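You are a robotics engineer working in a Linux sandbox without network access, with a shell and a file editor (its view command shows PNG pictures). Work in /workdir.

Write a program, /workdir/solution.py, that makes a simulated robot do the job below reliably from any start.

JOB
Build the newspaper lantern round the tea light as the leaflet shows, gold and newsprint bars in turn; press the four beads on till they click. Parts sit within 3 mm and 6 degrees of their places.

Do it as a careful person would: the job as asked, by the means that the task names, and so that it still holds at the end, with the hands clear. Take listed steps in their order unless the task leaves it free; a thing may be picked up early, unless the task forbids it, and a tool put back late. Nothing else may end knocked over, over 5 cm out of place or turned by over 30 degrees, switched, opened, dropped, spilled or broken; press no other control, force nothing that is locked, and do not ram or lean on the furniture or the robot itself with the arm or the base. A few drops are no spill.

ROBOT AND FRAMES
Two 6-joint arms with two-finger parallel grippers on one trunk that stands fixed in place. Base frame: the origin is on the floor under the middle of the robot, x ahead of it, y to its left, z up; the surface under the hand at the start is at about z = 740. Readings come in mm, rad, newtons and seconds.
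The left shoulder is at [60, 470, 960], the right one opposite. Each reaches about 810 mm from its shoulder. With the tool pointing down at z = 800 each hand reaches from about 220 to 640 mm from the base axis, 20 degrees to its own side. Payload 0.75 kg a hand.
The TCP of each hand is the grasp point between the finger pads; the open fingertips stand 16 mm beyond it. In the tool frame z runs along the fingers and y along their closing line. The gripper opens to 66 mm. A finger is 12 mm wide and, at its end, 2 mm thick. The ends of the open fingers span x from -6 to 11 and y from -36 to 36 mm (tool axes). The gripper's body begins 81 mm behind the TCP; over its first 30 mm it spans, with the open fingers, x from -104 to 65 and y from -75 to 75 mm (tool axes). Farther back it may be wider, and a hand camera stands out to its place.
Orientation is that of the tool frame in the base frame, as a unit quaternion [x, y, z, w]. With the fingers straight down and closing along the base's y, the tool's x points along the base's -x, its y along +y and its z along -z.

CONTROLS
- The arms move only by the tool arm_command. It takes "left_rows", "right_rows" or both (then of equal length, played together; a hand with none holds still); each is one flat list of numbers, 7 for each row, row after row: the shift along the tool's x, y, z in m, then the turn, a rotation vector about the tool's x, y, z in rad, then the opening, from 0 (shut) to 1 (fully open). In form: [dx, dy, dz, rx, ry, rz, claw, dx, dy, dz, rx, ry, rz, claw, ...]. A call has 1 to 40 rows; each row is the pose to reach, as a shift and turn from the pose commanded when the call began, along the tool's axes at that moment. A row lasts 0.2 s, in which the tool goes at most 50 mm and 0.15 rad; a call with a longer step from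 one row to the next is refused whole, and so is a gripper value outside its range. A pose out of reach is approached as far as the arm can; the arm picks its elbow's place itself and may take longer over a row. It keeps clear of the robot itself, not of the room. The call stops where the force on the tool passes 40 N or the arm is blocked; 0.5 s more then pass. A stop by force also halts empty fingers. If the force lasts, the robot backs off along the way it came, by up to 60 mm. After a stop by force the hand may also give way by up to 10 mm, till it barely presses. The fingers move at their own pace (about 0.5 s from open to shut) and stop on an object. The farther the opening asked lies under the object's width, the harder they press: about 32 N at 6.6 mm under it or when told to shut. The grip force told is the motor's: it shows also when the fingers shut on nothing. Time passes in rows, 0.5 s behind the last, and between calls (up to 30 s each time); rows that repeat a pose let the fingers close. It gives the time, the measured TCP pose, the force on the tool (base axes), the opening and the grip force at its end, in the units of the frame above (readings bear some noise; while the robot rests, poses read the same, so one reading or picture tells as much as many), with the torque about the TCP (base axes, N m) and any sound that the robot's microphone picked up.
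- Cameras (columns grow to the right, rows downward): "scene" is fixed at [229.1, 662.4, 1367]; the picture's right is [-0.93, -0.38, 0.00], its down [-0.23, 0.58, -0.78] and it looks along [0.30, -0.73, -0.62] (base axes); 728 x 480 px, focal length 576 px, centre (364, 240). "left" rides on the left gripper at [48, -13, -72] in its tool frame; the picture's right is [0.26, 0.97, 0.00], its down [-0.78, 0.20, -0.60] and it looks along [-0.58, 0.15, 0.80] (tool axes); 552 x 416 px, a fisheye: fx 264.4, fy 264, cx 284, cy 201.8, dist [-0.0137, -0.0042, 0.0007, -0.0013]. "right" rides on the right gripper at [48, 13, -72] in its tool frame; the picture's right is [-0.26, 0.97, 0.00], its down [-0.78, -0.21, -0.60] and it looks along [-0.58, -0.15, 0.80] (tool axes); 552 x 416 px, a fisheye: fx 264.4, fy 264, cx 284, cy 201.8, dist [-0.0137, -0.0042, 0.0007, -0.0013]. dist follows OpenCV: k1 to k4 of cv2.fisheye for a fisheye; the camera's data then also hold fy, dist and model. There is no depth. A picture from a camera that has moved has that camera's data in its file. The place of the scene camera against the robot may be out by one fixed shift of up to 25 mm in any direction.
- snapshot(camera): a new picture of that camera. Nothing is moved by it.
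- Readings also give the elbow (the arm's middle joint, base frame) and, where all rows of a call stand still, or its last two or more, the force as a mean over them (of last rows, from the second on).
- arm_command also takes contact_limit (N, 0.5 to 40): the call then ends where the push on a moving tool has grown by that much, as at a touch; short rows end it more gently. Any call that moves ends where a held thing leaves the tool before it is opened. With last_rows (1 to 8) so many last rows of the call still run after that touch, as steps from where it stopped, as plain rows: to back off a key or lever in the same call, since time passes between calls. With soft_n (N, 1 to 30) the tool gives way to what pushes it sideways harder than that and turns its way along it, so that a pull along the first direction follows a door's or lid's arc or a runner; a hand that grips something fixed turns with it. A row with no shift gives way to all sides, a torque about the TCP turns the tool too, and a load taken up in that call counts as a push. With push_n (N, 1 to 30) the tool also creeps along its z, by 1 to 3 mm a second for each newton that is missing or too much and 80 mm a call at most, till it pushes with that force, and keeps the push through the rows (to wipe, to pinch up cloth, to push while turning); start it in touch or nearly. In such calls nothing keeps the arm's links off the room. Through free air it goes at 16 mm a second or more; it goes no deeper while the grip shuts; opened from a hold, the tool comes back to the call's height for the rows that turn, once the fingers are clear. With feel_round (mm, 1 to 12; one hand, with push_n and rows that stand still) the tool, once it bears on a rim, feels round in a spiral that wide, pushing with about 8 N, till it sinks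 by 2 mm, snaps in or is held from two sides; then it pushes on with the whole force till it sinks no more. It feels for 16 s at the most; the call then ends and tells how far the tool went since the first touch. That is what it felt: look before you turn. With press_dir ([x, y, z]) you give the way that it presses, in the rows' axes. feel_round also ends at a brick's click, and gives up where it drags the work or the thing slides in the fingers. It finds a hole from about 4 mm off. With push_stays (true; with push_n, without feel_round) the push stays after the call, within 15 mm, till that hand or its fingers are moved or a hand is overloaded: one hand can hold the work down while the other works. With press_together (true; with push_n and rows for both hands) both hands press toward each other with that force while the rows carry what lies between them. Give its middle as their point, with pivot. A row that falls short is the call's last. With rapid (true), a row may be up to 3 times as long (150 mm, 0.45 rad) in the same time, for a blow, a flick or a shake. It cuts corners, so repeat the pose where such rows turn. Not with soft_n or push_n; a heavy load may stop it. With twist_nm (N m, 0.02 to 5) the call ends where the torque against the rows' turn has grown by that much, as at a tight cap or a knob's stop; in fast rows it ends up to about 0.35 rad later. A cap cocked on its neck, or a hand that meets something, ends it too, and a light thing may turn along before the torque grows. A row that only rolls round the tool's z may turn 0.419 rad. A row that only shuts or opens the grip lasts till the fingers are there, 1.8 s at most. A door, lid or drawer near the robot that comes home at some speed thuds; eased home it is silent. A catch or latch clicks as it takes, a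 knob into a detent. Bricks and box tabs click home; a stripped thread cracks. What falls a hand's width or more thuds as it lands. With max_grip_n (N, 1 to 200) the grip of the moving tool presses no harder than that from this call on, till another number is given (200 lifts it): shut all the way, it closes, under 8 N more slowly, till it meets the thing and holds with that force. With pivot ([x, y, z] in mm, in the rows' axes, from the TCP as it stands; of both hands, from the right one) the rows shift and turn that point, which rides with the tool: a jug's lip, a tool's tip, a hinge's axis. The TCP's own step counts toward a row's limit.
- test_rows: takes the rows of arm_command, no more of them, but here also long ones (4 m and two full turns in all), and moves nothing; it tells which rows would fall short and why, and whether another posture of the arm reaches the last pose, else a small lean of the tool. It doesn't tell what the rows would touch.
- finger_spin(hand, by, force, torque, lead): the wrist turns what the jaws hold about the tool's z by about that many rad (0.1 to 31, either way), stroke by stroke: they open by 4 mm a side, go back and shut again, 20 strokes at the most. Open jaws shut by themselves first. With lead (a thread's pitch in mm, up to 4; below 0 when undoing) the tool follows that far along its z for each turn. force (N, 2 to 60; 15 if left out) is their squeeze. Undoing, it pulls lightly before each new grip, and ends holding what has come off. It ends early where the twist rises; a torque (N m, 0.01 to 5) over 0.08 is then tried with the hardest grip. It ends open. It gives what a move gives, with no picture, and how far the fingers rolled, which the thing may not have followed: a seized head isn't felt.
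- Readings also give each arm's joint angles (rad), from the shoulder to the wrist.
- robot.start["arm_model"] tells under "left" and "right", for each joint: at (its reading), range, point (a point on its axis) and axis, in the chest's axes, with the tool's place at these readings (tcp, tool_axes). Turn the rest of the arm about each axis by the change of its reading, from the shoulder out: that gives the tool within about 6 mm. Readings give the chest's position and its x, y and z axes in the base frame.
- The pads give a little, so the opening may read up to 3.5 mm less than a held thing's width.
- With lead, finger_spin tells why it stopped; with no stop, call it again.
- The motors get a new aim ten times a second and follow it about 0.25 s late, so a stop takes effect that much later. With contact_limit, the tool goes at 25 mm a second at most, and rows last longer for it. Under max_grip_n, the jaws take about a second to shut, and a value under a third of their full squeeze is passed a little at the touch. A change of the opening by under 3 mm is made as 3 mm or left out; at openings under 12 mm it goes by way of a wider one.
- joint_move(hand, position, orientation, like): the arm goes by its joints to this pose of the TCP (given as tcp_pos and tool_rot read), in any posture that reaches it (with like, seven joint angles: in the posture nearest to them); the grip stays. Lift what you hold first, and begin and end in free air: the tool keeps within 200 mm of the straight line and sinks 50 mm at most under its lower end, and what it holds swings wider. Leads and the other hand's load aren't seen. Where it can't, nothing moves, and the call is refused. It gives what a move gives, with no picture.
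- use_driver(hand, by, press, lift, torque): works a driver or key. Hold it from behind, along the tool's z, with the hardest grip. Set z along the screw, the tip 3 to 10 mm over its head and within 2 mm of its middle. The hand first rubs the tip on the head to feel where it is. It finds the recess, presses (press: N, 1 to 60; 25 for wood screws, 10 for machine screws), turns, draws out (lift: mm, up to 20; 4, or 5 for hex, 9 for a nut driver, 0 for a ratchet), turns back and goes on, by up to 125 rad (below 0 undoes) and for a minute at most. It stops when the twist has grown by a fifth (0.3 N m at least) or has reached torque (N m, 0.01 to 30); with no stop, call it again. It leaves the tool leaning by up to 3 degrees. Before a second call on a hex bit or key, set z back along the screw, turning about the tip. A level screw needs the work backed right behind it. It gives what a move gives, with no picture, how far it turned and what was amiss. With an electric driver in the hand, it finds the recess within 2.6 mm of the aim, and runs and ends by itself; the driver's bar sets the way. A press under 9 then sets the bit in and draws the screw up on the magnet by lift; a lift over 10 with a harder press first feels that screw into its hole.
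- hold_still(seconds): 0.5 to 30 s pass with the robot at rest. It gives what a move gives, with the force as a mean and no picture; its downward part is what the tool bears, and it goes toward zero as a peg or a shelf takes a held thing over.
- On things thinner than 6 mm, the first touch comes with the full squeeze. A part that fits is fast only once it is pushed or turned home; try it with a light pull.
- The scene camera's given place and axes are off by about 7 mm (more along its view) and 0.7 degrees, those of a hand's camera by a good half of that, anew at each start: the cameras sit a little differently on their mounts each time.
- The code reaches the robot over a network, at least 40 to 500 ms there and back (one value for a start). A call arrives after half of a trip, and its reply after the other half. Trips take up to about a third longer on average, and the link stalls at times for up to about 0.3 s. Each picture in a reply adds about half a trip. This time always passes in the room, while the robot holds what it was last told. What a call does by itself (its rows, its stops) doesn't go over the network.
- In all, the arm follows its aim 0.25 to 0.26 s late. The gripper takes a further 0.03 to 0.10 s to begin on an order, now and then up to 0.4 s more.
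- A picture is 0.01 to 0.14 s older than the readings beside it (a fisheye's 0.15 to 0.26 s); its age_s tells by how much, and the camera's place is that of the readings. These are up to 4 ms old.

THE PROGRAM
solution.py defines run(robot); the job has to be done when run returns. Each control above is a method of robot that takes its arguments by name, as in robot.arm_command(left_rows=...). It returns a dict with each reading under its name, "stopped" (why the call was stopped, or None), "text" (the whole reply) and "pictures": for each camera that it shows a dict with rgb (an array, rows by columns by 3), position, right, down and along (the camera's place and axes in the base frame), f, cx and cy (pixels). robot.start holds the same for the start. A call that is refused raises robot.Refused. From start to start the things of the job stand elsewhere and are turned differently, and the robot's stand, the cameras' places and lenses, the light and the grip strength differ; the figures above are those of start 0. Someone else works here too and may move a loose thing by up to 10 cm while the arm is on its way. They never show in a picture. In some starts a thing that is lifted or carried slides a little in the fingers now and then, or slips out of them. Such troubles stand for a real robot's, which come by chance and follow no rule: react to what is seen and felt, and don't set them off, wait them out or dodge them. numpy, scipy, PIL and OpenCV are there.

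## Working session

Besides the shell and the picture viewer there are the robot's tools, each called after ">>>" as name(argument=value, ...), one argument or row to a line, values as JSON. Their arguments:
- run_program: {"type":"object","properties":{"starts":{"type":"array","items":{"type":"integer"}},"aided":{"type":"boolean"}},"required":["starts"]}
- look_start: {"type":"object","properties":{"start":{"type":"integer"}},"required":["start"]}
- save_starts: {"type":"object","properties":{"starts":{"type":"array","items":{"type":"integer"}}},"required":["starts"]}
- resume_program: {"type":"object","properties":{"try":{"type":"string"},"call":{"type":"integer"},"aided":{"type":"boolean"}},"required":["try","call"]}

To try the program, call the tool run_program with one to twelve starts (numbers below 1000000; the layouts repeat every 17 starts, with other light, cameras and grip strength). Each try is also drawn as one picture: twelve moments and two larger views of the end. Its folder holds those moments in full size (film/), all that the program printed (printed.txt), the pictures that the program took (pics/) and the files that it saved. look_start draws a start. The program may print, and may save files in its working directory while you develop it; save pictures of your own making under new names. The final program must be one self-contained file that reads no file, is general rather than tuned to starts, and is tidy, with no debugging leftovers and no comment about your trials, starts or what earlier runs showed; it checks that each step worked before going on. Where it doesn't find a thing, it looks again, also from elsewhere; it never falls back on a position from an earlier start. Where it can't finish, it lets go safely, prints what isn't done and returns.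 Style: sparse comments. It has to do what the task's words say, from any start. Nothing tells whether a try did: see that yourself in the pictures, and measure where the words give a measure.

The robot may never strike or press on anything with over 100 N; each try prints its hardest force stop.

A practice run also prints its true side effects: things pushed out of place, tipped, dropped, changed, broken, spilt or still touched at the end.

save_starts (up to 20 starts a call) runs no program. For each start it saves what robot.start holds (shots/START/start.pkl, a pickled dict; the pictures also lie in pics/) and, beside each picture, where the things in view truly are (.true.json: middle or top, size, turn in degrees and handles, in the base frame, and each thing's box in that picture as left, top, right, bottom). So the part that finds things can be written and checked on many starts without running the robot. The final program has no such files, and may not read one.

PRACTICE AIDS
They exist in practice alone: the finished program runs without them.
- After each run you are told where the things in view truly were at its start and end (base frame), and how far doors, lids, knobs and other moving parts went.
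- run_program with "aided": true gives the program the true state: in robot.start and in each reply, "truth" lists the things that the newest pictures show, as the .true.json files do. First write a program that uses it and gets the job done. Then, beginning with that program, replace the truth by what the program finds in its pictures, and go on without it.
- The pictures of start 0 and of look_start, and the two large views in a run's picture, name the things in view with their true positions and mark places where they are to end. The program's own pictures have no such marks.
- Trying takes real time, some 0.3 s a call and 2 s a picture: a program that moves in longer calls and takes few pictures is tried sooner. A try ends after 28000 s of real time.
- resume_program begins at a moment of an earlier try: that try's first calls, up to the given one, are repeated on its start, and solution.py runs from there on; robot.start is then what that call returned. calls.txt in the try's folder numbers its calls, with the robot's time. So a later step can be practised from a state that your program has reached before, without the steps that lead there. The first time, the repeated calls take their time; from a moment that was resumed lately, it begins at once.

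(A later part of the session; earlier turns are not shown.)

```bash
cd /workdir && cat src/i_cell.py src/j_find.py
```

```text
# ---------------------------------------------------------------- moving about and looking

class Trouble(Exception):
    """A step did not go as it should."""


def dome(elevations, count):
    return np.array([rz(a) @ ry(-e)[:, 0] for e in elevations for a in np.arange(count) * TAU / count])


STEEP, SLANT, AROUND = dome((0.85, 1.1, 1.4), 8), dome((0.75, 1.0), 12), dome((0.45, 0.7, 0.95), 18)


class Cell:
    """The two hands among the parts."""

    def __init__(self, robot):
        self.robot, self.hands = robot, [Hand(robot, 'left'), Hand(robot, 'right')]
        self.parts, self.lost = [], [Part(kind) for kind in KINDS for _ in range(kind.count)]
        self.foot, self.wall = pose(), 152.0

    def other(self, hand):
        return self.hands[hand is self.hands[0]]

    def lose(self, part, how):
        if part.hand:
            part.hand.let_go()
        part.seat = None
        self.parts.remove(part)
        self.lost.append(part)
        raise Trouble(f'a {part.kind.name} {how}')

    def check(self, hand):
        """Raises if the hand has lost what it held or its last move was cut short."""
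        if hand.load and ('left the tool' in (hand.stopped or '') or hand.width < hand.load.hold.widths[0] / 2):
            self.lose(hand.load, 'slipped from the fingers')
        if hand.stopped:
            raise Trouble(hand.stopped)

    def bulk(self, without=None):
        return np.vstack([FITTINGS, BOARD_RIM] + [p.bulk for p in self.parts if p is not without and not p.hand])

    def gap(self, tools, width, bulk):
        near = cKDTree(tools[:, :3, 3]).query(bulk[:, :3], distance_upper_bound=230)[0] < np.inf
        return np.minimum(gripper_gap(tools, width, bulk[near]), ground_gap(tools, width, self.wall))

    def rate(self, hand, tools, widths, bulk, rises=(0,), comfort=6.0):
        """A cost for each tool pose, and for the way up from it; infinite where it won't do."""
        flat = tools.reshape(-1, 4, 4)
        cost = np.maximum(strain(hand.gauge.joints(flat)), strain(hand.gauge.joints(raised(flat, rises[-1]))) - 1)
        gap = np.full(len(flat), 80.0)
        for rise in rises:
            for width in widths:
                fit = np.flatnonzero(cost < np.inf)
                if len(fit):
                    gap[fit] = np.minimum(gap[fit], self.gap(raised(flat[fit], rise), width, bulk))
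                    cost[gap < 0.1 * comfort] = np.inf
        return (cost + 3 * np.maximum(1 - gap / comfort, 0) ** 2).reshape(tools.shape[:-2])

    def cheapest(self, hand, tools, fees, *terms):
        """The least sum of fee and rate among many tool poses, and its index."""
        flat, fees = tools.reshape(-1, 4, 4), np.broadcast_to(fees, tools.shape[:-2]).ravel()
        least, best = fees + strain(hand.gauge.joints(flat)), (np.inf, 0)
        for batch in np.array_split(np.argsort(least), len(flat) // 100 + 1):
            if least[batch[0]] >= best[0]:
                break
            cost = fees[batch] + self.rate(hand, flat[batch], *terms)
            best = min(best, (cost.min(), batch[np.argmin(cost)]))
        return best[0], np.unravel_index(best[1], tools.shape[:-2])

    @staticmethod
    def arm_bulk(hand, q):
        tool, wrist = hand.gauge.tool(q), hand.gauge.tool(q * [1, 1, 1, 1, 0, 1])
        forearm = carry(tool, (0, 0, -HAND)) - np.arange(1, 6)[:, None] * 60 * wrist[:3, 2]
        return np.vstack([moved(tool, ARM_BULK), balls([forearm], 45)])

    def apart(self, hand, path, bulk):
        """The least room between an arm on its path and a set of balls."""
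        own = np.vstack([self.arm_bulk(hand, q) for q in path])
        return (cdist(own[:, :3], bulk[:, :3]) - own[:, 3:] - bulk[:, 3]).min()

    def route(self, hand, goal):
        """Joint readings along a way to the goal, raised at the shoulder as far as the things below ask for."""
        count = int(np.abs((goal - hand.q) * [4, 4, 3, 2, 2, 1]).max() / 0.25) + 5
        share = np.linspace(0, 1, 2 * count + 1)[:, None]
        hump = np.abs(np.sin(np.pi * share)) ** 0.7 * np.eye(6)[1]
        bulk, best = self.bulk(), None
        for lift in (0, 0.05, 0.1, 0.16, 0.24, 0.34, 0.48):
            path = hand.q + (goal - hand.q) * share - lift * hump
            tools = np.array([hand.gauge.tool(q) for q in path])
            gap = self.gap(tools, max(hand.width, hand.opening), bulk)
            if hand.load:
                places, load = tools @ hand.load.grasp, hand.load.kind.bulk
                gap = np.minimum(gap, load_gap(places, load, bulk))
                gap = np.minimum(gap, [np.min(moved(p, load) @ [0, 0, 1, -1]) for p in places])
            gone = np.linalg.norm(tools[:, :3, 3] - tools[[0, -1], None, :3, 3], axis=2)
            spare = (gap - np.minimum((gap[[0, -1], None] + 0.15 * gone).min(0) - 2, 25)).min()
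            if best is None or spare > best[0] + 1:
                best = spare, path[2::2]
            if spare >= 0:
                break
        return best[1]

    def travel(self, hand, tool):
        goal, other = hand.gauge.exact_joints(tool), self.other(hand)
        if strain(goal) == np.inf:
            raise Trouble('a pose is out of reach')
        hand.sync()
        path, bulk = self.route(hand, goal), self.arm_bulk(other, other.q)
        ends = self.apart(hand, [hand.q, goal] if other.load else [hand.q], bulk)
        if self.apart(hand, path, bulk) < min(20, ends - 3):
            self.park(hand if other.load else other)
            path = self.route(hand, goal)
        hand.trim = np.zeros(6)
        hand.follow(path)
        self.check(hand)

    def park(self, hand):
        home = backward(hand.side, pose(DOWN, (330, hand.side * 400, 1000)))
        if np.abs(hand.q - home).max() > 0.1:
            hand.sync()
            hand.follow(self.route(hand, home))
            self.check(hand)

    def blockers(self, hand):
        other = self.other(hand)
        return finger_bodies(hand.tool, hand.width) + finger_bodies(other.tool, other.width) + [(PALM, other.tool)]

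    def bodies(self, without=None):
        return [p.body for p in self.parts if p is not without] + [(TABLE_TOP, pose())]

    def look(self, hand, picture=None):
        """Takes a picture and lets the board and the foot in it correct the arm's gauge."""
        picture = picture or hand.snapshot()
        doubt, tool = hand.gauge.doubt(hand.q), hand.tool
        view = View(picture, tool @ hand.mount)
        sights = [(view, BOARD + FOOT, self.blockers(hand) + self.bodies())]
        sure = np.diag(doubt)[:3].max() < 5
        for reaches in ((10, 4, 4), (40, 20, 8, 4, 4))[not sure:]:
            fit = Fit(sights, pose(), doubt, reaches, hinge=tool)
            view.trusted = fit.cover > 0.6 and fit.count > 15
            if view.trusted:
                hand.gauge.learn(hand.q, inv(fit.place) @ tool, fit.spread)
                break
        view.camera, view.blockers = hand.tool @ hand.mount, self.blockers(hand)
        log('  look', hand.name, twist(inv(tool) @ hand.tool) * [1, 1, 1, 57, 57, 57], round(fit.cover, 2), fit.count)
        return view

    def fit(self, part, views, spread, reaches, hinge=np.eye(4)):
        others = self.bodies(part) + [(BOARD, pose()), (FOOT + PEGS, self.foot)]
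        fit = Fit([(view, part.kind.shape, view.blockers + others) for view in views], part.place, spread, reaches, hinge=hinge)
        log('  fit', part.kind.name, twist(inv(part.place) @ fit.place) * [1, 1, 1, 57, 57, 57], round(fit.cover, 2), fit.count)
        return fit

    def vantage(self, hands, points, directions, distances, fees=0.0, avoid=None):
        """Brings the camera of one of the hands to see some points from one of the directions, and tells which hand."""
        target = points.mean(0)
        eyes = np.array([target + d * directions for d in distances]).reshape(-1, 3)
        fees = np.ravel([fees + np.zeros(len(directions)) + 0.7 * k for k in range(len(distances))])
        along = unit(target - eyes)
        across = unit(np.cross(along, UP + [1e-3, 0, 0]))
        frames = np.tile(np.eye(4), (len(eyes), 1, 1))
        frames[:, :3] = np.stack([np.cross(across, along), across, along, eyes], -1)
        best = np.inf, None, None
        for hand in hands:
            # The target is to show just above the fingertips.
            tools = frames[:, None] @ [pose(rz(a) @ ry(0.3)) @ shift(*-hand.mount[:3, 3]) for a in np.arange(8) * TAU / 8]
            cost = 0.4 * self.rate(hand, tools, (GAPE,), self.bulk(), comfort=150) + fees[:, None]
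            other = self.other(hand)
            stands = avoid or [other.q]
            bulk, there = np.vstack([self.arm_bulk(other, q) for q in stands]), other.gauge.tool(stands[0])
            gripper = finger_bodies(there, other.width) + [(PALM, there)] if other.load else []
            for i, j in zip(*np.unravel_index(np.argsort(cost, None), cost.shape)):
                if cost[i, j] >= best[0]:
                    break
                hidden = cast(gripper, eyes[i], unit(points - eyes[i]))[0] < np.linalg.norm(points - eyes[i], axis=1) - 3
                q = hand.gauge.exact_joints(tools[i, j])
                total = cost[i, j] + 6 * hidden.mean() + 0.1 * np.abs(q - hand.q).max()
                if total < best[0] and strain(q) < np.inf and (not other.load or self.apart(hand, [q], bulk) > 8):
                    best = total, hand, tools[i, j]
        cost, hand, tool = best
        if not hand:
            raise Trouble('there is no view of the work')
        log('  vantage', hand.name, round(cost, 2), hand.gauge.exact_joints(tool))
        hand.opening = GAPE
        if np.abs(hand.gauge.exact_joints(tool) - hand.q).max() > 0.1:
            self.travel(hand, tool)
        return hand


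# ---------------------------------------------------------------- finding the parts

LOOKOUTS = np.array([(x, side * y, 0.0) for side in (1, -1) for x, y in ((-90, 85), (70, 85), (70, 235), (-90, 235))])


def awkward(part):
    """Whether a part lies otherwise than flat on the board."""
    return part.place[2, 2] < 0.995 or beyond_board(*part.bulk[:, :2].T).max() > -5


class Finder(Cell):
    def calibrate(self, hand):
        """Finds how the camera truly sits on the hand, from pictures of the fingers at two openings."""
        shots = [(self.robot.start['pictures'][hand.name], hand.width)]
        hand.grip(30)
        shots.append((hand.snapshot(), hand.width))
        hand.grip(GAPE)
        sights = [(View(picture, hand.mount),
                   [finger(side, [(z, xs, np.add(ys, width / 2)) for z, xs, ys in FINGER_END]) for side in (-1, 1)], [])
                  for picture, width in shots]
        fit = Fit(sights, pose(), [3] * 3 + [0.005] * 3, (25, 10, 4, 4))
        log('calibrate', twist(fit.place), fit.cover)
        hand.mount = inv(fit.place) @ hand.mount

    def locate(self, hand):
        """Finds the board and the foot with one hand's camera, from where it is or else from elsewhere."""
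        for spot in (None, (300, 210), (400, 310), (400, 120)):
            if spot:
                hand.jump(backward(hand.side, pose(ry(-0.25) @ DOWN, (spot[0], hand.side * spot[1], 1060))))
            picture = hand.snapshot() if spot else self.robot.start['pictures'][hand.name]
            hand.gauge = Gauge(hand.side, find_site(View(picture, forward(hand.side, hand.q) @ hand.mount)))
            if self.look(hand, picture).trusted:
                return
        raise Trouble('the board with the foot is not to be seen')

    def free_hands(self):
        return [hand for hand in self.hands if not hand.load]

    def hole_of(self, bead, view):
        """The direction of a bead's hole, if the view shows it."""
        fit = self.fit(bead, [view], [4] * 3 + [1e-3] * 3, (20, 8, 4, 4))
        return find_hole(view, fit.place[:3, 3]) if fit.count > 6 else None

    def lies(self, part, place, views):
        """Notes where a loose part lies. A bead is taken to be upright unless the views speak against it."""
        turn, part.place, part.views = part.place[:3, :3], place, views
        self.wall = max(self.wall, part.bulk[:, 0].max() + 8)
        if part.kind is BEAD:
            near = sorted(views, key=lambda view: np.linalg.norm(view.camera[:3, 3] - place[:3, 3]))[:3]
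            holes = [hole for hole in (self.hole_of(part, view) for view in near) if hole is not None]
            if holes:
                turn = swing(-UP, np.sum(holes, 0))
            elif turn[2, 2] > 0.7 or max(unit(place[:3, 3] - view.camera[:3, 3]) @ turn[:, 2] for view in near) > 0.6:
                turn = np.eye(3)
            part.place = pose(turn, place[:3, 3])

    def close_views(self, place):
        """Two close views of a spot, from either side of it."""
        views, point = [], place[None, :3, 3]
        fees = 2 * (SLANT @ place[:3, 0]) ** 2
        for _ in range(2):
            views.append(self.look(self.vantage(self.free_hands(), point, SLANT, (175, 205), fees)))
            fees = fees + 4 * (1 + SLANT @ unit(views[-1].camera[:3, 3] - point[0]))
        return views

    def study(self, part):
        """Looks more closely at a part that lies awkwardly."""
        part.studied, views = True, self.close_views(part.place)
        score, place = lay(part.kind, views, spot_of(part.place))
        log('  study', part.kind.name, round(score, 2), twist(place))
        if score < 0.6 * part.kind.clear:
            self.lose(part, 'is not where it was')
        views = part.views + views if np.linalg.norm((place - part.place)[:3, 3]) < 12 else views
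        self.lies(part, lay(part.kind, views, spot_of(place))[1], views)

    def search(self, views, thorough):
        """Looks for the lost parts in the views. If thorough, it goes and checks doubtful finds."""
        for kind in KINDS:
            wanted = [part for part in self.lost if part.kind is kind]
            known = np.vstack([FITTINGS] + [part.bulk for part in self.parts])
            spots = likely_spots(kind, views, known, len(wanted) + 2) if wanted else []
            for score, place in sorted((lay(kind, views, spot) for spot in spots), key=lambda find: -find[0]):
                log('  find', kind.name, round(score, 2), twist(place))
                if not wanted or score < (0.5 if thorough else 1) * kind.clear:
                    break
                if load_gap(place[None], kind.bulk, known)[0] < -3.5:
                    continue
                seen = views
                if score < kind.clear:
                    seen = self.close_views(place)
                    score, place = lay(kind, seen, spot_of(place))
                    log('  closer', round(score, 2), twist(place))
                    if score < 0.85 * kind.clear:
                        continue
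                part = min(wanted, key=lambda p: np.linalg.norm((p.place - place)[:3, 3]))
                part.steady, part.studied = np.linalg.norm((part.place - place)[:3, 3]) < 6, seen is not views
                wanted.remove(part)
                self.lost.remove(part)
                self.parts.append(part)
                self.lies(part, place, seen)
                known = np.vstack([known, part.bulk])

    def survey(self, jitter):
        """Looks over the work surface until the lost parts are found, first near where one was last."""
        views, points = [], LOOKOUTS + jitter
        if self.parts:
            points = points[np.argsort(np.linalg.norm(points - self.lost[-1].place[:3, 3], axis=1))]
        for point in points:
            views.append(self.look(self.vantage(self.free_hands(), point[None], STEEP, (225, 255), 6 * (1 - STEEP[:, 2]))))
            if len(views) == len(points) or (self.parts and len(views) in (2, 4)):
                self.search(views, len(views) > 2)
            if not self.lost:
                return
```

```bash
cd /workdir && cat src/k_job.py
```

```text
# ---------------------------------------------------------------- the job

def slot(x, y, z, yaw=0.0):
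    return pose(rz(yaw), (x, y, z))


def layer(index):
    z = FOOT_TOP + BAR_HEIGHT * (index + 0.5)
    return [slot(0, s, z) if index % 2 else slot(s, 0, z, np.pi / 2) for s in (SPAN, -SPAN)]


STEPS = ([(LIGHT, [slot(0, 0, FOOT_TOP)])] + [(BARS[i % 2], layer(i)) for i in range(4)]
         + [(CROWN, [slot(0, 0, 78)]), (BEAD, [slot(x, y, 89) for x, y in POSTS])])
LIFTS = (0, 15, 42)
LEANS = np.array([ry(a) @ rx(b) @ DOWN for a in np.arange(-1, 1.05, 0.1) for b in np.arange(-0.9, 0.95, 0.1)])


def offset(part, seat):
    """How far the part's points are from a seat, sideways and upward, at the most."""
    points = part.kind.bulk[:, :3]
    moves = carry(part.place, points) - np.array([carry(seat @ turn, points) for turn in part.kind.turns])
    moves = moves[np.argmin(np.abs(moves).sum((1, 2)))]
    if not part.kind.period:
        moves[:, :2] = moves[:, :2].mean(0)
    return np.linalg.norm(moves[:, :2], axis=1).max(), moves[:, 2].max()


def patience(part):
    """The cost up to which a direct way is better than setting the part down for a new grip."""
    return 7 + 6 * part.handled


class Builder(Finder):
    def release_terms(self, part, seat):
        hold = part.kind.hold
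        return (hold.widths[1], hold.loose), self.bulk(part), np.linspace(2, max(POST_TOP + 10 - seat[2, 3], 20), 4)

    def easiest(self, part, bulk):
        """The easiest way to take a part up, never mind what for: cost, hand, hold, grip."""
        ways = []
        for hand in self.hands:
            for hold in part.kind.holds:
                grips, fees = part.kind.turns[:, None] @ hold.grips, hold.fees
                if hold is ANYHOW:
                    grips, fees = pose(part.place[:3, :3].T) @ grips, fees + 3 * tilt_of(part.place)
                cost, at = self.cheapest(hand, part.place @ grips, fees, (hold.wide,), bulk, LIFTS)
                ways.append((cost, hand, hold, grips[at]))
        return min(ways, key=first)

    def plans(self, part, seats, bulk):
        """For each seat the best way to take a part, for it or just to set it down anew: cost, hand, hold, grip."""
        kind, hold, plans = part.kind, part.kind.hold, [(np.inf,)] * len(seats)
        grips = kind.turns[:, None] @ hold.grips
        for hand in self.hands:
            take = hold.fees + self.rate(hand, part.place @ grips, (hold.wide,), bulk, LIFTS)
            for k, seat in enumerate(seats):
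                tools = (self.foot @ seat @ kind.turns)[:, None] @ hold.grips
                cost, (_, best) = self.cheapest(hand, tools, take.min(0), *self.release_terms(part, seat))
                plans[k] = min(plans[k], (cost, hand, hold, grips[np.argmin(take[:, best]), best]), key=first)
        if max(map(first, plans)) > patience(part):
            cost, *way = self.easiest(part, bulk)
            plans = [min(plan, (cost + patience(part), *way), key=first) for plan in plans]
        return plans

    def outlook(self, part, spots, seat):
        """Roughly what it will cost to bring a part from each of the spots to a seat."""
        kind, costs = part.kind, []
        for hand in self.hands:
            tools = (self.foot @ seat @ kind.turns)[:, None] @ kind.hold.grips
            give = kind.hold.fees + self.rate(hand, tools, *self.release_terms(part, seat)).min(0)
            for k in np.argsort(give)[:6]:
                costs.append(give[k] + strain(hand.gauge.joints(spots[:, None] @ kind.turns @ kind.hold.grips[k])).min(1))
        return np.minimum(np.min(costs, 0), 30)

    def confirm(self, part, hand):
        """Looks whether a loose part still lies where it did, and refines its pose."""
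        kind, view, turn = part.kind, self.look(hand), part.place[:3, :3]
        flat = [3, 3, 0.2, 0.003, 0.003, 0.1 if kind.period else 0.003]
        fit = self.fit(part, [view], flat, (12, 5, 4), pose(turn.T))
        if fit.cover > 0.55 and fit.count > 8:
            part.place = fit.place
            return True
        score, place = lay(kind, [view], spot_of(part.place), (roll_of(part.place),))
        log('  confirm', round(score, 2), twist(place))
        if score > kind.clear:
            part.place = place if kind.period else pose(turn, place[:3, 3])
        return score > kind.clear

    def pick(self, part, cost, hand, hold, grip):
        log('=====', part.kind.name, round(cost, 1), hand.name, part.kind.holds.index(hold), twist(part.place), twist(grip @ shift(*TIP) @ pose(DOWN)))
        kind, hover = part.kind, raised(part.place @ grip, LIFTS[-1])
        hand.opening = GAPE if self.gap(hover[None], GAPE, self.bulk())[0] > 12 else hold.wide
        self.travel(hand, hover)
        if not self.confirm(part, hand) and not part.steady:
            self.lose(part, 'is not where it was')
        hand.opening, part.steady = hold.wide, False
        for _ in range(3):
            hand.settle(part.place @ grip, TIP, (1.5, 0.9, 1.3), 3)
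            self.check(hand)
            self.confirm(part, hand)
            miss = twist(shift(*-TIP) @ inv(hand.tool) @ part.place @ grip @ shift(*TIP))
            if np.all(np.abs(miss[:3]) < (2.5, 1.6, 2.2)):
                break
        hand.grip(0)
        log('  shut', hand.width, miss * [1, 1, 1, 57, 57, 57])
        if not hold.widths[0] < hand.width < hold.widths[1] + (hold is BY_RODS) * 6:
            part.misses += 1
            hand.grip(max(hold.wide, hand.width + 8))
            self.lose(part, 'was not caught')
        grasp = shift(*TIP) @ untwist(miss * [1, 0, 1, 0, 1, 0]) @ shift(*-TIP) @ inv(grip)
        if kind in BARS and hand.width < BY_RODS.widths[1]:
            # The pads have turned it flat against them.
            grasp[:3, :3] = swing(grasp[:3, 1], [0, np.sign(grasp[1, 1]), 0]) @ grasp[:3, :3]
        hand.take(part, hold, grasp)
        hand.line(shift(z=40) @ hand.tool, 15)
        self.check(hand)

    def choose(self, kind, free):
        """A part for one of the free seats, such that the other parts suit the seats still to come, and its plan."""
        seats = free + [seat for other, later in STEPS for seat in later if other is kind and seat[2, 3] > free[0][2, 3]]
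        loose = [part for part in self.parts if part.kind is kind and part.seat is None]
        for squeeze in (0, 1.5, 3) if loose else ():
            plans = [self.plans(part, seats, self.bulk() - (0, 0, 0, squeeze)) for part in loose]
            costs = np.array([[min(plan[0], 100) + 2 * part.misses for plan in row] for part, row in zip(loose, plans)])
            pairs = zip(*linear_sum_assignment(np.where(np.arange(len(seats)) < len(free), costs - 200, 0.9 * costs)))
            cost, i, j = min((costs[i, j], i, j) for i, j in pairs if j < len(free))
            if cost < 100:
                loose[i].goal = seats[j]
                return loose[i], plans[i][j]
        raise Trouble(f'no {kind.name} is to be had')

    def fetch(self, kind, free):
        """Takes up a part for one of the free seats and tells with which hand."""
        part, plan = self.choose(kind, free)
        while awkward(part) and not part.studied:
            self.study(part)
            part, plan = self.choose(kind, free)
        self.pick(part, *plan)
        return part.hand

    def clear_the_back(self):
        """Brings forward a part that the lantern would later keep the hands from."""
        for part in self.parts:
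            x, y = part.place[:2, 3]
            if x > 0 and beyond_foot(x, y) < 100 and not part.handled and not part.misses and part.kind is not LIGHT:
                index = max(k for k, (kind, _) in enumerate(STEPS) if kind is part.kind)
                built = [moved(seat, kind.bulk) for kind, seats in STEPS[:index] for seat in seats]
                if self.easiest(part, np.vstack([self.bulk()] + built))[0] > self.easiest(part, self.bulk())[0] + 1.5:
                    if not part.studied:
                        self.study(part)
                    part.goal = min(STEPS[index][1], key=lambda seat: -y * seat[1, 3])
                    self.pick(part, *self.easiest(part, self.bulk() - (0, 0, 0, 0.5)))
                    self.set_down(part.hand)

    def inspect(self, hand):
        """Shows a held bead to the cameras till one of them finds its hole."""
        bead, watcher, centre = hand.load, self.other(hand), np.array([-110, 0, 150.0])
        ways = sorted((ry(a)[:, 2] for a in (0, -1.65, 1.05)), key=lambda way: way @ bead.grasp[:3, 2])
        turns = np.array([rz(a) @ ry(b) @ DOWN for a in np.arange(24) * TAU / 24 for b in np.arange(-1.5, 1.6, 0.25)])
        tools = np.array([pose(turn, centre - turn @ bead.grasp[:3, 3]) for turn in turns])
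        hole = self.hole_of(bead, self.look(hand)) if bead.grasp[2, 2] > -0.5 else None
        for way in ways:
            if hole is None:
                fees = 12 * (1 - turns @ way @ unit((-0.3, watcher.side, 0.1)))
                self.travel(hand, tools[self.cheapest(hand, tools, fees, (hand.width,), self.bulk(), (0,), 40)[1]])
                facing = sphere(300) @ hand.tool[:3, :3] @ way
                self.vantage([watcher], centre[None], sphere(300)[facing > 0.7], (150, 175, 200), 8 * (1 - facing[facing > 0.7]))
                hole = self.hole_of(bead, self.look(watcher))
        if hole is None:
            hole = self.hole_of(bead, self.look(hand))
        # A hole that shows nowhere is under a pad.
        hole = np.array([0, 1.0, 0]) if hole is None else hole @ hand.tool[:3, :3]
        log('  hole in tool', hole, 'expected', -bead.grasp[:3, 2])
        bead.grasp[:3, :3] = swing(-UP, hole)

    def set_down(self, hand):
        """Lays the held part on a free spot of the board, as nearly upright as the arm can."""
        part, bulk = hand.load, self.bulk()
        kind, loose, lays = part.kind, part.hold.loose, []
        for lean in LEANS:
            place = pose(lean @ part.grasp[:3, :3])
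            tilt = min(tilt_of(place), np.pi - tilt_of(place)) if kind.period else tilt_of(place)
            for drop in (0, 3, 6):
                rest = shift(z=drop - np.min(moved(place, kind.bulk) @ [0, 0, 1, -1])) @ place
                lays.append((6 * tilt + 20 * abs(place[2, 0]) * (kind in BARS) + 0.3 * drop, rest))
        fees, places = (np.array(a) for a in zip(*lays))
        gap = ground_gap(shift(y=170) @ places @ inv(part.grasp), loose, np.inf)
        fees = fees + np.where(gap > 1, 3 * np.maximum(1 - gap / 6, 0) ** 2, np.inf)
        best = np.argsort(fees)[:5]
        spots = np.array([slot(x, y, 0, a) for x in range(-120, 81, 25) for y in range(-225, 226, 25)
                          for a in np.arange(12) * TAU / 12 if beyond_foot(x, y) > 25])
        room = load_gap(spots @ places[best[0]], kind.bulk, bulk)
        spots, room = spots[room > 6], room[room > 6]
        flat = shift(z=kind.under) @ spots @ pose(rz(yaw_of(places[best[0]])))
        extra = (6 * np.maximum(1 - room / 40, 0) ** 2 + self.outlook(part, flat, part.goal)
                 + np.linalg.norm((spots - part.place)[:, :2, 3], axis=1) / 300)
        tools = spots[:, None] @ places[best] @ inv(part.grasp)
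        cost, at = self.cheapest(hand, tools, extra[:, None] + fees[best], (hand.width, loose), bulk, LIFTS)
        log('  set down', round(cost, 1), twist(tools[at] @ part.grasp))
        if cost == np.inf:
            raise Trouble(f'there is no room to set a {kind.name} down')
        self.travel(hand, shift(z=35) @ tools[at])
        self.look(hand)
        hand.settle(tools[at], part.grasp[:3, 3], (4, 4, 2), 2)
        self.check(hand)
        part.handled += 1
        self.release(hand, max(loose, hand.width + 7), 45)
        self.lose(part, 'was set down')

    def release(self, hand, opening, rise):
        hand.let_go()
        hand.grip(opening)
        hand.line(raised(hand.tool, rise), 12)
        self.check(hand)

    def measure(self, hand):
        """Finds the foot and the held part in new pictures of both hands."""
        part, views = hand.load, [self.look(h) for h in self.hands]
        others = self.bodies() + [(BOARD, pose())]
        self.foot = Fit([(view, FOOT, view.blockers + others) for view in views], self.foot,
                        (0.6, 0.6, 0.2, 0.001, 0.001, 0.008), (4, 4), prior=pose()).place
        spread = np.array([3, 0.8, 3, 0.03, 0.12, 0.025]) * np.repeat([1, 0.01 if part.kind is BEAD else 1], 3)
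        for reaches in ((14, 7, 4, 4), (35, 20, 10, 4, 4)):
            fit = self.fit(part, views, spread, reaches, inv(part.grasp) @ shift(*TIP))
            if fit.cover > 0.45:
                part.place = fit.place
                log('  foot', twist(self.foot) * [1, 1, 1, 57, 57, 57], 'part', twist(part.place) * [1, 1, 1, 57, 57, 57])
                return
        part.misses += 1
        raise Trouble(f'a {part.kind.name} is not as it should be in the fingers')

    def thread(self, hand, seat):
        """Brings the held part over its seat and lowers it until the posts, or the ring, have taken it."""
        part, watcher = hand.load, self.other(hand)
        kind = part.kind
        touch, above = (z + kind.under - seat[2, 3] for z in (kind.mouth, POST_TOP + 14))

        def goal(rise):
            return shift(z=rise) @ self.foot @ seat @ inv(part.grasp)

        self.travel(hand, goal(above))
        sight = unit(carry(goal(touch) @ hand.mount, (0, 0, 0)) - part.place[:3, 3])
        self.vantage([watcher], carry(shift(z=touch) @ seat, kind.bulk[::3, :3]), AROUND, (170, 200, 240),
                     3 * (AROUND @ sight) ** 2, [hand.gauge.exact_joints(goal(r)) for r in (touch, 0, above + 15)])
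        if above > touch + 20:
            hand.line(goal(touch + 14), 12)
            self.check(hand)
        self.measure(hand)
        for _ in range(3):
            for _ in range(4):
                hand.settle(goal(touch + 4), part.grasp[:3, 3], (0.6, 0.6, 1.5))
                self.check(hand)
                self.measure(hand)
                log('  offset', offset(part, self.foot @ seat))
                if offset(part, self.foot @ seat)[0] < 1.2:
                    break
            hand.line(goal(max(touch - 10, 0.5 if kind is BEAD else -1)), 2.5)
            self.check(hand)
            self.measure(hand)
            aside, up = offset(part, self.foot @ seat)
            log('  entered', aside, up, touch)
            if aside < 2.5 and up < touch - 2:
                return up
            hand.line(shift(z=14) @ hand.tool, 5)
            self.check(hand)
        part.misses += 1
        raise Trouble(f'a {kind.name} does not go into its place')

    def put(self, hand, seat, up):
        """Lowers a part that is so far up its posts and lets it go."""
        part = hand.load
        if up > 3:
            hand.line(shift(z=0.5 - up) @ hand.tool, 6)
            self.check(hand)
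        part.seat, part.giver, part.clicked = seat, hand, hand.clicked
        self.release(hand, part.kind.hold.loose, POST_TOP + 14 + part.kind.under - seat[2, 3])

    def secure(self, part):
        """Looks whether a part that was let go sits in its seat, and pushes it home if need be."""
        hand, seat = part.giver, self.foot @ part.seat
        for closer in (False, True):
            views = self.close_views(seat) if closer else [self.look(h) for h in self.hands]
            fit = self.fit(part, views, (1.5, 1.5, 4, 0.03, 0.06, 0.03), (10, 4, 4))
            if fit.cover > 0.35 and fit.count > 8:
                part.place = fit.place
                break
        aside, up = offset(part, seat)
        log('  placed', aside, up)
        if fit.cover < 0.25 or aside > 4:
            self.lose(part, 'did not stay in its place')
        if up > (5 if part.kind is BEAD else 2.5):
            tool = part.place @ inv(part.grasp)
            self.travel(hand, shift(z=POST_TOP + 25 - seat[2, 3]) @ tool)
            hand.settle(tool, TIP, (1.5, 1.2, 2), 2)
            self.check(hand)
            hand.grip(0)
            hand.take(part, part.hold, part.grasp)
            self.put(hand, part.seat, up)
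        else:
            if part.kind is BEAD and not part.clicked:
                self.press(part)
            part.done = part.clicked or part.kind is not BEAD
        if not part.done:
            part.misses += 1
            raise Trouble(f'a {part.kind.name} is not home')

    def press(self, bead):
        """Presses a bead home with the fingertips, nearly shut and set along the way that the arm yields."""
        centre, point, plans = carry(self.foot @ bead.seat, 2 * UP), TIP + 6.5 * UP, []
        for hand in self.hands:
            out = centre - carry(inv(hand.gauge.site), (60, hand.side * 470, 0))
            leans = np.arange(-0.6, 0.61, 0.05)
            tools = np.array([[pose(rz(np.arctan2(out[1], out[0]) + a) @ rx(lean) @ DOWN, centre) @ shift(*-point)
                               for lean in leans] for a in (-np.pi / 2, np.pi / 2)])
            cost, at = self.cheapest(hand, tools, 6 * leans ** 2, (12,), self.bulk(bead), (-3, 15))
            plans.append((cost, hand, tools[at]))
        _, hand, tool = min(plans, key=first)
        hand.opening = GAPE
        self.travel(hand, shift(z=30) @ tool)
        self.look(hand)
        hand.opening, hand.clicked = 12, False
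        hand.line(shift(z=8) @ tool @ shift(z=-4), 8)
        hand.settle(tool @ shift(z=-4), point, (1, 0.8, 1.2), 3)
        self.check(hand)
        hand.line(tool, 1.5)
        start, per_newton = hand.aim, -hand.slopes(point)[2] / 1000 / STIFFNESS
        for forces in ((5, 10), (14,), (18,), (22,)):
            if hand.clicked or not hand.send([start + force * per_newton for force in forces]):
                break
            log('  press', forces, hand.clicked, carry(hand.tool, point) - centre, hand.reply[hand.name + '_wrist_force'])
        bead.clicked = hand.clicked
        hand.opening = BEAD.hold.loose
        hand.send([start, start])
        hand.line(shift(z=30) @ tool, 15)
        self.check(hand)

    def advance(self, kind, seats):
        """Does the next thing toward having parts of a kind in all these seats."""
        hand = next((hand for hand in self.hands if hand.load), None)
        seated = [part for part in self.parts if part.seat is not None and not part.hand]
        free = [seat for seat in seats if not any(part.seat is seat for part in seated)]
        waiting = [part for part in seated if not part.done and (part.misses < 3 or not free)]
        if waiting and not hand:
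            return self.secure(min(waiting, key=lambda part: part.misses))
        hand = hand or self.fetch(kind, free)
        part, part.seat = hand.load, None
        if kind is BEAD:
            self.inspect(hand)
        tools = self.foot @ part.goal @ kind.turns @ inv(part.grasp)
        cost, turn = self.cheapest(hand, tools, 0.0, *self.release_terms(part, part.goal))
        log('  release cost', round(cost, 1))
        if part.kind is not kind or hand.width > kind.hold.widths[1] or cost > patience(part) + 3 or part.misses > 1 + 2 * part.handled:
            return self.set_down(hand)
        hand.clicked = False
        self.put(hand, part.goal, self.thread(hand, part.goal @ kind.turns[turn]))

    def draw_back(self):
        """Lifts the hands, and what they hold, clear of the work."""
        for hand in self.hands:
            lowest = hand.load.bulk[:, 2].min() if hand.load else carry(hand.tool, TIP)[2]
            rise = (POST_TOP + 15 if beyond_foot(*hand.tool[:2, 3]) < 10 else 35) - lowest
            if rise > 8:
                hand.line(shift(z=rise + 5) @ hand.tool, 10)
                self.check(hand)

    def done(self, seat):
        return any(part.seat is seat and part.done for part in self.parts)

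    def build(self):
        for kind, seats in STEPS:
            troubles = []
            while not all(self.done(seat) for seat in seats):
                try:
                    self.draw_back()
                    if self.lost and len(self.free_hands()) == 2:
                        self.survey(30 * rz(2.4 * len(troubles))[:, 0] * bool(len(troubles) > 1))
                    if kind is LIGHT and len(self.free_hands()) == 2:
                        self.clear_the_back()
                    self.advance(kind, seats)
                except Trouble as trouble:
                    log('TROUBLE', trouble)
                    troubles.append(trouble)
                    if len(troubles) > 6 + 4 * len(seats):
                        raise

    def leave(self):
        """Sets down what is still held and takes the hands away."""
        steps = [self.draw_back] + [partial(self.set_down, hand) for hand in self.hands if hand.load]
        for step in steps + [partial(self.park, hand) for hand in self.hands]:
            with suppress(Trouble, self.robot.Refused):
                step()


def run(robot):
    builder = Builder(robot)
    try:
        for hand in builder.hands:
            builder.calibrate(hand)
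            builder.locate(hand)
        builder.build()
    except (Trouble, robot.Refused) as trouble:
        missing = [kind.name for kind, seats in STEPS for seat in seats if not builder.done(seat)]
        print(f'Stopped because {trouble}. Not in place: {", ".join(missing)}.')
    builder.leave()
```

```bash
cd /workdir && cat aided.py x_part.py build.py lg.sh vw.py; echo ------; cat t30.py; echo ------; cat t32.py; echo; ls; ls runs* | tail -30
```

```text
# dev scaffolding: truth, logging
import sys,pickle,time; sys.path.insert(0,'/workdir')
import lib
from lib import *
np.set_printoptions(precision=2,suppress=True,linewidth=200)
KIND={'gold bar':GOLD_BAR,'newsprint bar':NEWS_BAR,'bangle crown':CROWN,'battery tea light':LIGHT,'top bead':BEAD}
BYNAME={k.name:k for k in KIND.values()}
def truth(tr,S): return [(KIND[t['name']],pose(rz(np.radians(t['yaw'])),np.array(t['centre'])-S[:3,3]+[0,0,{LIGHT:-18}.get(KIND[t['name']],0)]),t['tilt']) for t in tr if t['name'] in KIND]
LOG=[None]; CUR=[None]
def flog(*a):
    if LOG[0]: print(*[round(float(x),2) if isinstance(x,(float,np.floating)) else (np.array(x) if isinstance(x,tuple) else x) for x in a],file=LOG[0],flush=True)
lib.log=flog
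class Spy:
    def __init__(s,robot):
        s.r=robot; s.Refused=robot.Refused; s.start=robot.start; s.truth=robot.start.get('truth',[]); s.n=0; s.t=robot.start.get('time_s',0); s.events=[]
        if s.t!=0 or 'left_width' not in s.start: s.start=pickle.load(open('/workdir/shots/0/start.pkl','rb'))
    def __getattr__(s,name):
        def f(**k):
            r=getattr(s.r,name)(**k); s.truth=r.get('truth',s.truth); s.n+=1; s.t=r.get('time_s',s.t)
            t=[l for l in r['text'].split('\n') if 'hear' in l]
            if t or r.get('stopped'): flog('  !!',s.n,name,r.get('stopped'),t); s.events.append((s.n,(r.get('stopped') or '')[:60],t))
            return r
        return f
SEATS=[s for k,ss in STEPS for s in ss]
HOLDS=[h for k in KINDS for h in k.holds]
class Pk(pickle.Pickler):
    def persistent_id(s,o):
        if isinstance(o,Kind): return ('k',o.name)
        if isinstance(o,Hold): return ('h',HOLDS.index(o))
        if isinstance(o,Spy): return ('r',0)
        if isinstance(o,View): return ('v',0)
        if isinstance(o,np.ndarray):
            for i,x in enumerate(SEATS):
                if x is o: return ('s',i)
class Up(pickle.Unpickler):
    def persistent_load(s,p): return {'k':lambda:BYNAME[p[1]],'h':lambda:HOLDS[p[1]],'r':lambda:s.robot,'v':lambda:None,'s':lambda:SEATS[p[1]]}[p[0]]()
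class Dev(Builder):
    """The real program; the truth, if there, is only logged."""
    def __init__(s,robot):
        LOG[0]=open('log.txt','w'); super().__init__(Spy(robot)); s.book=[]; s.t0=time.time(); s.S=None; s.notes=[]
        F=[t['centre'] for t in s.robot.truth if t['name']=='lantern foot']
        if F: s.S=shift(F[0][0],F[0][1],752)
    def say(s,part,P=None):
        P=part.place if P is None else P
        T=[t for t in truth(s.robot.truth,s.S) if t[0] is part.kind] if s.S is not None else []
        if not T: return ''
        k,p,t=min(T,key=lambda a:np.linalg.norm(a[1][:3,3]-P[:3,3])); return f"TRUE {p[:3,3]} yaw {np.degrees(yaw_of(p)):.0f} tilt {t}"
    def fit(s,part,*a,**k):
        f=super().fit(part,*a,**k); flog('     ',f.place[:3,3],s.say(part,f.place),'call',s.robot.n); return f
    def lies(s,part,*a):
        super().lies(part,*a); flog('  lies',part.kind.name,part.place[:3,3],'yaw %.0f tilt %.0f'%(np.degrees(yaw_of(part.place)),np.degrees(np.arccos(part.place[2,2].clip(-1,1)))),s.say(part))
    def lose(s,part,how):
        s.notes.append(f'{part.kind.name} {how} @{s.robot.n}'); flog('  lose',s.say(part)); super().lose(part,how)
    def look(s,h,*a):
        v=super().look(h,*a)
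        s.book.append(dict(n=s.robot.n if not a else 0,h=h.name,cam=dict(f=v.focal[0],fy=v.focal[1],cx=v.centre[0],cy=v.centre[1],dist=v.dist),camera=v.camera,tools=[x.tool for x in s.hands],widths=[x.width for x in s.hands],truth=s.robot.truth,S=s.S,foot=s.foot,parts=[(p.kind.name,p.place,p.hand and p.hand.name) for p in s.parts]))
        return v
    def advance(s,kind,seats):
        flog('----- call',s.robot.n,'sim %.0f real %.0f'%(s.robot.t,time.time()-s.t0)); s.dump(f'st{s.robot.n}.pkl'); s.save()
        super().advance(kind,seats)
    def dump(s,name):
        for h in s.hands: h.reply={k:v for k,v in h.reply.items() if k!='pictures'}
        with open(name,'wb') as f: Pk(f).dump(({k:v for k,v in s.__dict__.items() if k not in('book','t0')},s.robot.n))
    def restore(s,name):
        u=Up(open(name,'rb')); u.robot=s.robot; d,s.robot.n=u.load(); s.__dict__.update(d)
        for p in s.parts+s.lost: p.views=[]
    def save(s): pickle.dump(s.book,open('log.pkl','wb'))
    def prepare(s):
        for h in s.hands: s.calibrate(h); s.locate(h)
    def go(s,f):
        import traceback
        try: f(); print('END ok',end=' ')
        except (Trouble,s.robot.Refused) as t: print('GAVE UP',t,end=' ')
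        except Exception: print(traceback.format_exc()[-900:]); flog(traceback.format_exc())
        try: s.leave()
        finally: s.save()
        print('sim %.0f real %.0f'%(s.robot.t,time.time()-s.t0),s.notes)
import sys; sys.path.insert(0,'/workdir')
from aided import *
def run(robot):
    b=Dev(robot)
    def job():
        b.prepare(); b.survey(np.zeros(3))
        bars=[p for p in b.parts if p.kind in BARS]; L=STEPS[1][1]
        bars.sort(key=lambda p:-b.plans(p,L[1:],b.bulk())[0][0]-2*tilt_of(p.place)-awkward(p))
        for p in bars[2:]: p.misses=40
        STEPS[:]=[(bars[0].kind,L[:1]),(bars[1].kind,L[1:]),STEPS[-1]]
        b.build()
    b.go(job)
import glob
src=''.join(open(f).read() for f in sorted(glob.glob('/workdir/src/*.py')))
open('/workdir/lib.py','w').write(src)
#!/bin/bash
# lg.sh run [from to]: condensed log
awk -v a=${2:-0} -v b=${3:-99999} '/^----- call/{n=$3} /call [0-9]+$/{n=$NF} {if(n>=a&&n<=b)print}' runs/$1/log.txt | grep -E "${4:-^-----|=====|shut|entered|placed|TROUBLE|hole in|release cost|set down|press|!!|study|lose|confirm|closer}" | sed 's/  */ /g' | cut -c1-170
# viewer for logged pictures of a run
import pickle,glob,cv2,numpy as np
from lib import *
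import lib; lib.log=lambda *a:None
from mont import mont
from dev import draw
np.set_printoptions(precision=2,suppress=True,linewidth=200)
from aided import truth,BYNAME
class Run:
    def __init__(s,run):
        s.run=run; s.book=pickle.load(open(f'runs/{run}/log.pkl','rb'))
        calls=[int(l.split()[0]) for l in open(f'runs/{run}/calls.txt') if 'snapshot' in l]
        fs=[f for f in sorted(glob.glob(f'runs/{run}/pics/*.png')) if not f.split('/')[-1].startswith('000')]
        s.files=dict(zip(calls,sorted(fs,key=lambda f:int(f.split('/')[-1].split('_')[0])))); s.by={b['n']:b for b in s.book}
    def view(s,n):
        b=s.by[n]; v=View(dict(b['cam'],rgb=cv2.imread(s.files[n])[...,::-1].copy()),b['camera']); i=int(b['h']=='right')
        v.blockers=finger_bodies(b['tools'][i],b['widths'][i])+finger_bodies(b['tools'][1-i],b['widths'][1-i])+[(PALM,b['tools'][1-i])]
        v.b=b; return v
    def crop(s,n,p,r=50,scale=4):
        v=s.view(n); x,y=v.project(np.array(p,float)); im=v.rgb[...,::-1].astype('u1')
        return cv2.warpAffine(im,np.array([[scale,0,scale*(r-x)],[0,scale,scale*(r-y)]]),(2*r*scale,2*r*scale),flags=cv2.INTER_CUBIC)
------
from vw import *
RAD=8.8
def green_of(view):
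    r,g,b=np.moveaxis(view.rgb/view.colours[WHITE]*view.colours[WHITE,1],-1,0)
    return g-0.45*r-0.55*b
class Disc:
    def __init__(self,view,centre,reach):
        eye=view.camera[:3,3]; self.view=view
        axes=swing(UP,centre-eye); pixel=np.linalg.norm(centre-eye)/view.focal[0]
        steps=np.arange(-reach-12,reach+12.1,0.5); grid=plane(steps,steps,0); away=np.linalg.norm(grid,axis=-1)
        pixels=view.project(centre+grid@axes.T)
        green=view.sample(np.clip(view.green/(view.rgb[...,1]+12)/0.12-0.6,0,1),pixels)*view.shows(pixels)
        k=len(steps)//2; near=away[k-24:k+25,k-24:k+25]
        score=cv2.filter2D(np.float32(green),-1,np.float32(np.where(near<RAD,1,-1.0*(near<12))/np.sum(near<RAD)))
        at=np.unravel_index(np.argmax(score-0.08*(away/reach)**2-(away>reach)),score.shape)
        self.fill=score[at]; move=np.r_[grid[at][:2],RAD]
        ways=circle(1,48); slopes=ways+UP; offsets=np.arange(-3.5,2.6,0.1)
        stiff=np.diag([1/4,1/4,1/0.3**2]); pull=np.r_[move[:2],RAD]
        for width in (1.2,0.6,0.35,0.25):
            width=max(width,0.5*pixel)
            lines=centre+(np.r_[move[:2],0]+ways[:,None]*(move[2]+offsets)[:,None])@axes.T
            px=view.project(lines); prof=view.sample(view.green,px)
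            fall=-gaussian_filter1d(prof,8*pixel,1,order=1,mode='nearest')*10*pixel*3
            outside=np.array([np.interp(offsets+2*pixel,offsets,p) for p in prof])
            sc=np.maximum(fall-np.maximum(outside,0),0)
            k=np.argmax(sc*np.exp(-0.5*(offsets/(2*width+0.5))**2),1)
            top=fall*np.exp(-0.5*((offsets-offsets[k,None])/(1.5*pixel))**2)
            top=np.maximum(top-0.7*top.max(1,keepdims=True),1e-9)
            miss=top@offsets/top.sum(1); strength=np.clip(sc[np.arange(48),k]/12,0,1)*view.shows(px[:,35])
            weight=strength/(1+(miss/width/np.where(miss>0,2,1))**2)**2/(width*2)**2
            normal=slopes.T@(slopes*weight[:,None])+stiff
            step=np.linalg.solve(normal,slopes.T@(weight*miss)+stiff@(pull-move)); move=move+step
        self.miss=miss-slopes@step; self.strength=strength; self.rim=lines[:,35]+miss[:,None]*ways@axes.T
        self.cover=np.mean((np.abs(self.miss)<1.5*width)*(strength>0.3)); self.radius=move[2]
        self.centre=eye+(centre+axes[:,:2]@move[:2]-eye)*RAD/move[2]; self.ray=unit(self.centre-eye); self.lat=move[:2]
        self.flat=centre+axes[:,:2]@move[:2]
if __name__=='__main__':
    D=pickle.load(open('beads.pkl','rb')); RS={r:Run(r) for r in {d[0] for d in D}}; rng=np.random.default_rng(0); out=[]; last=None
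    for run,n,c,t,d in D:
        if last!=(run,n): v=RS[run].view(n); v.green=green_of(v); last=(run,n)
        a=Disc(v,c,6); b=Disc(v,c+rng.normal(0,2,3),8)
        held=any(k=='bead' and h and np.linalg.norm(p[:3,3]-c)<8 for k,p,h in v.b['parts'])
        out.append((d,t,held,a.fill,a.cover,a.radius,*a.lat,np.linalg.norm(np.cross(a.ray,b.ray))*d,c[2]))
    O=np.array(out); pickle.dump(O,open('t30.pkl','wb'))
    for held in (0,1):
        for lo,hi in ((60,110),(110,170),(170,220),(220,270)):
            o=O[(O[:,2]==held)&(O[:,0]>lo)&(O[:,0]<=hi)]; g=o[o[:,4]>0.4]
            if len(o): print(held,lo,len(o),len(g),'cover',np.percentile(o[:,4],[10,50]),'fill',np.percentile(g[:,3],[5,50]),'rad',np.percentile(g[:,5],[5,50,95]),'lat',np.percentile(np.hypot(g[:,6],g[:,7]),[50,90]),'rep',np.percentile(g[:,8],[50,90,99]))
------
from t30 import *
N=sphere(1500)
def shade(view):
    r,g,b=np.moveaxis((view.rgb/view.colours[WHITE]*view.colours[WHITE,1])**2.2,-1,0)
    return np.log(np.maximum(g-0.45*r-0.55*b,0)+200)/2.2
def hole(v,a):
    c=a.flat; across=unit(np.cross(N,(0.31,0.53,0.79))); ang=np.arange(12)[:,None,None]*TAU/12
    rims=np.cos(ang)*across+np.sin(ang)*np.cross(N,across)
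    inside=v.sample(v.shade,v.project(c+7*N+1.5*rims)).mean(0); around=v.sample(v.shade,v.project(c+7*N+4.7*rims))
    facing=-N@a.ray
    return (np.percentile(around,15,axis=0)-inside)*(facing>0.3),facing
def chord(v,a,free):
    ways=unit(a.rim-a.flat); cos=N@ways.T
    deficit=9*(1-np.cos(np.maximum(0.62-np.arccos(np.clip(cos,-1,1)),0)))
    w=a.strength*free
    rho=lambda m:np.minimum((m/0.6)**2,1)
    return (rho(a.miss)-rho(a.miss+deficit))@w
if __name__=='__main__':
    D=pickle.load(open('beads.pkl','rb')); RS={r:Run(r) for r in {d[0] for d in D}}; out=[]; last=None
    for i,(run,n,c,t,d) in enumerate(D):
        if last!=(run,n): v=RS[run].view(n); v.green=green_of(v); v.shade=shade(v); last=(run,n)
        a=Disc(v,c,6)
        if a.cover<0.5: continue
        held=any(k=='bead' and h and np.linalg.norm(p[:3,3]-c)<8 for k,p,h in v.b['parts'])
        eye=v.camera[:3,3]; rays=unit(a.flat+(a.rim-a.flat)*1.25-eye)
        free=cast(v.blockers,eye,rays)[0]>d+3
        h,f=hole(v,a); ch=chord(v,a,free); k=np.argmax(h); j=np.argmax(ch)
        out.append((i,d,t,held,h[k],f[k],np.degrees(np.arccos(-N[k,2])),ch[j],np.degrees(np.arccos(-N[j,2])),c[2],-a.ray[2],a.cover))
    O=np.array(out); pickle.dump(O,open('t32.pkl','wb'))
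    up=O[(O[:,2]<5)&(O[:,3]==0)&(O[:,10]>0.5)]; tp=O[(O[:,2]>60)&(O[:,3]==0)]
    print('upright',len(up),'hole',np.percentile(up[:,4],[50,90,99,100]),'chord',np.percentile(up[:,7],[50,90,99,100]))
    print(up[np.argsort(-up[:,4])[:5]]); print(up[np.argsort(-up[:,7])[:5]])
    print('tipped',len(tp),'hole>0.15',np.mean(tp[:,4]>0.15),'chord>3',np.mean(tp[:,7]>3),'either',np.mean((tp[:,4]>0.15)|(tp[:,7]>3)))
    g=tp[tp[:,4]>0.15]; print('hole tilt err',np.percentile(abs(g[:,6]-g[:,2]),[50,90,99])); g=tp[tp[:,7]>3]; print('chord tilt err',np.percentile(abs(g[:,8]-g[:,2]),[50,90,99]))
    g=O[(O[:,3]==1)&(O[:,4]>0.15)]; print('held',len(g),np.percentile(abs(g[:,6]-g[:,2]),[50,75,90,99])); print(g[abs(g[:,6]-g[:,2])>12][:12])

__pycache__
aided.py
an1.py
an2.py
an3.py
beads.pkl
build.py
dev.py
dry.py
err.pkl
kin.py
lg.sh
lib.py
mkbeads.py
mont.py
old
pics
runs
shots
show.py
solution.py
src
start0
sv.py
t1.py
t10.py
t11.py
t12.py
t13.py
t14.py
t15.py
t16.py
t17.py
t18.py
t19.py
t2.py
t20.py
t21.py
t22.py
t23.py
t24.py
t25.py
t26.py
t27.py
t28.py
t29.py
t3.py
t30.pkl
t30.py
t31.py
t32.pkl
t32.py
t33.py
t34.py
t4.py
t5.py
t6.py
t7.py
t8.py
t9.py
tm.py
tm2.py
v
vw.py
x_b2.py
x_bars.py
x_beads.py
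x_part.py
xp.py
012_start0
013_start0
014_start0
015_start0
016_start0
017_start0
018_start0
019_start0
020_start0
021_start6
022_start0
022_start1
022_start2
022_start3
022_start4
022_start5
022_start7
022_start8
023_start10
023_start11
023_start12
023_start13
023_start14
023_start15
023_start16
023_start9
024_start18
024_start19
024_start23
024_start25
```

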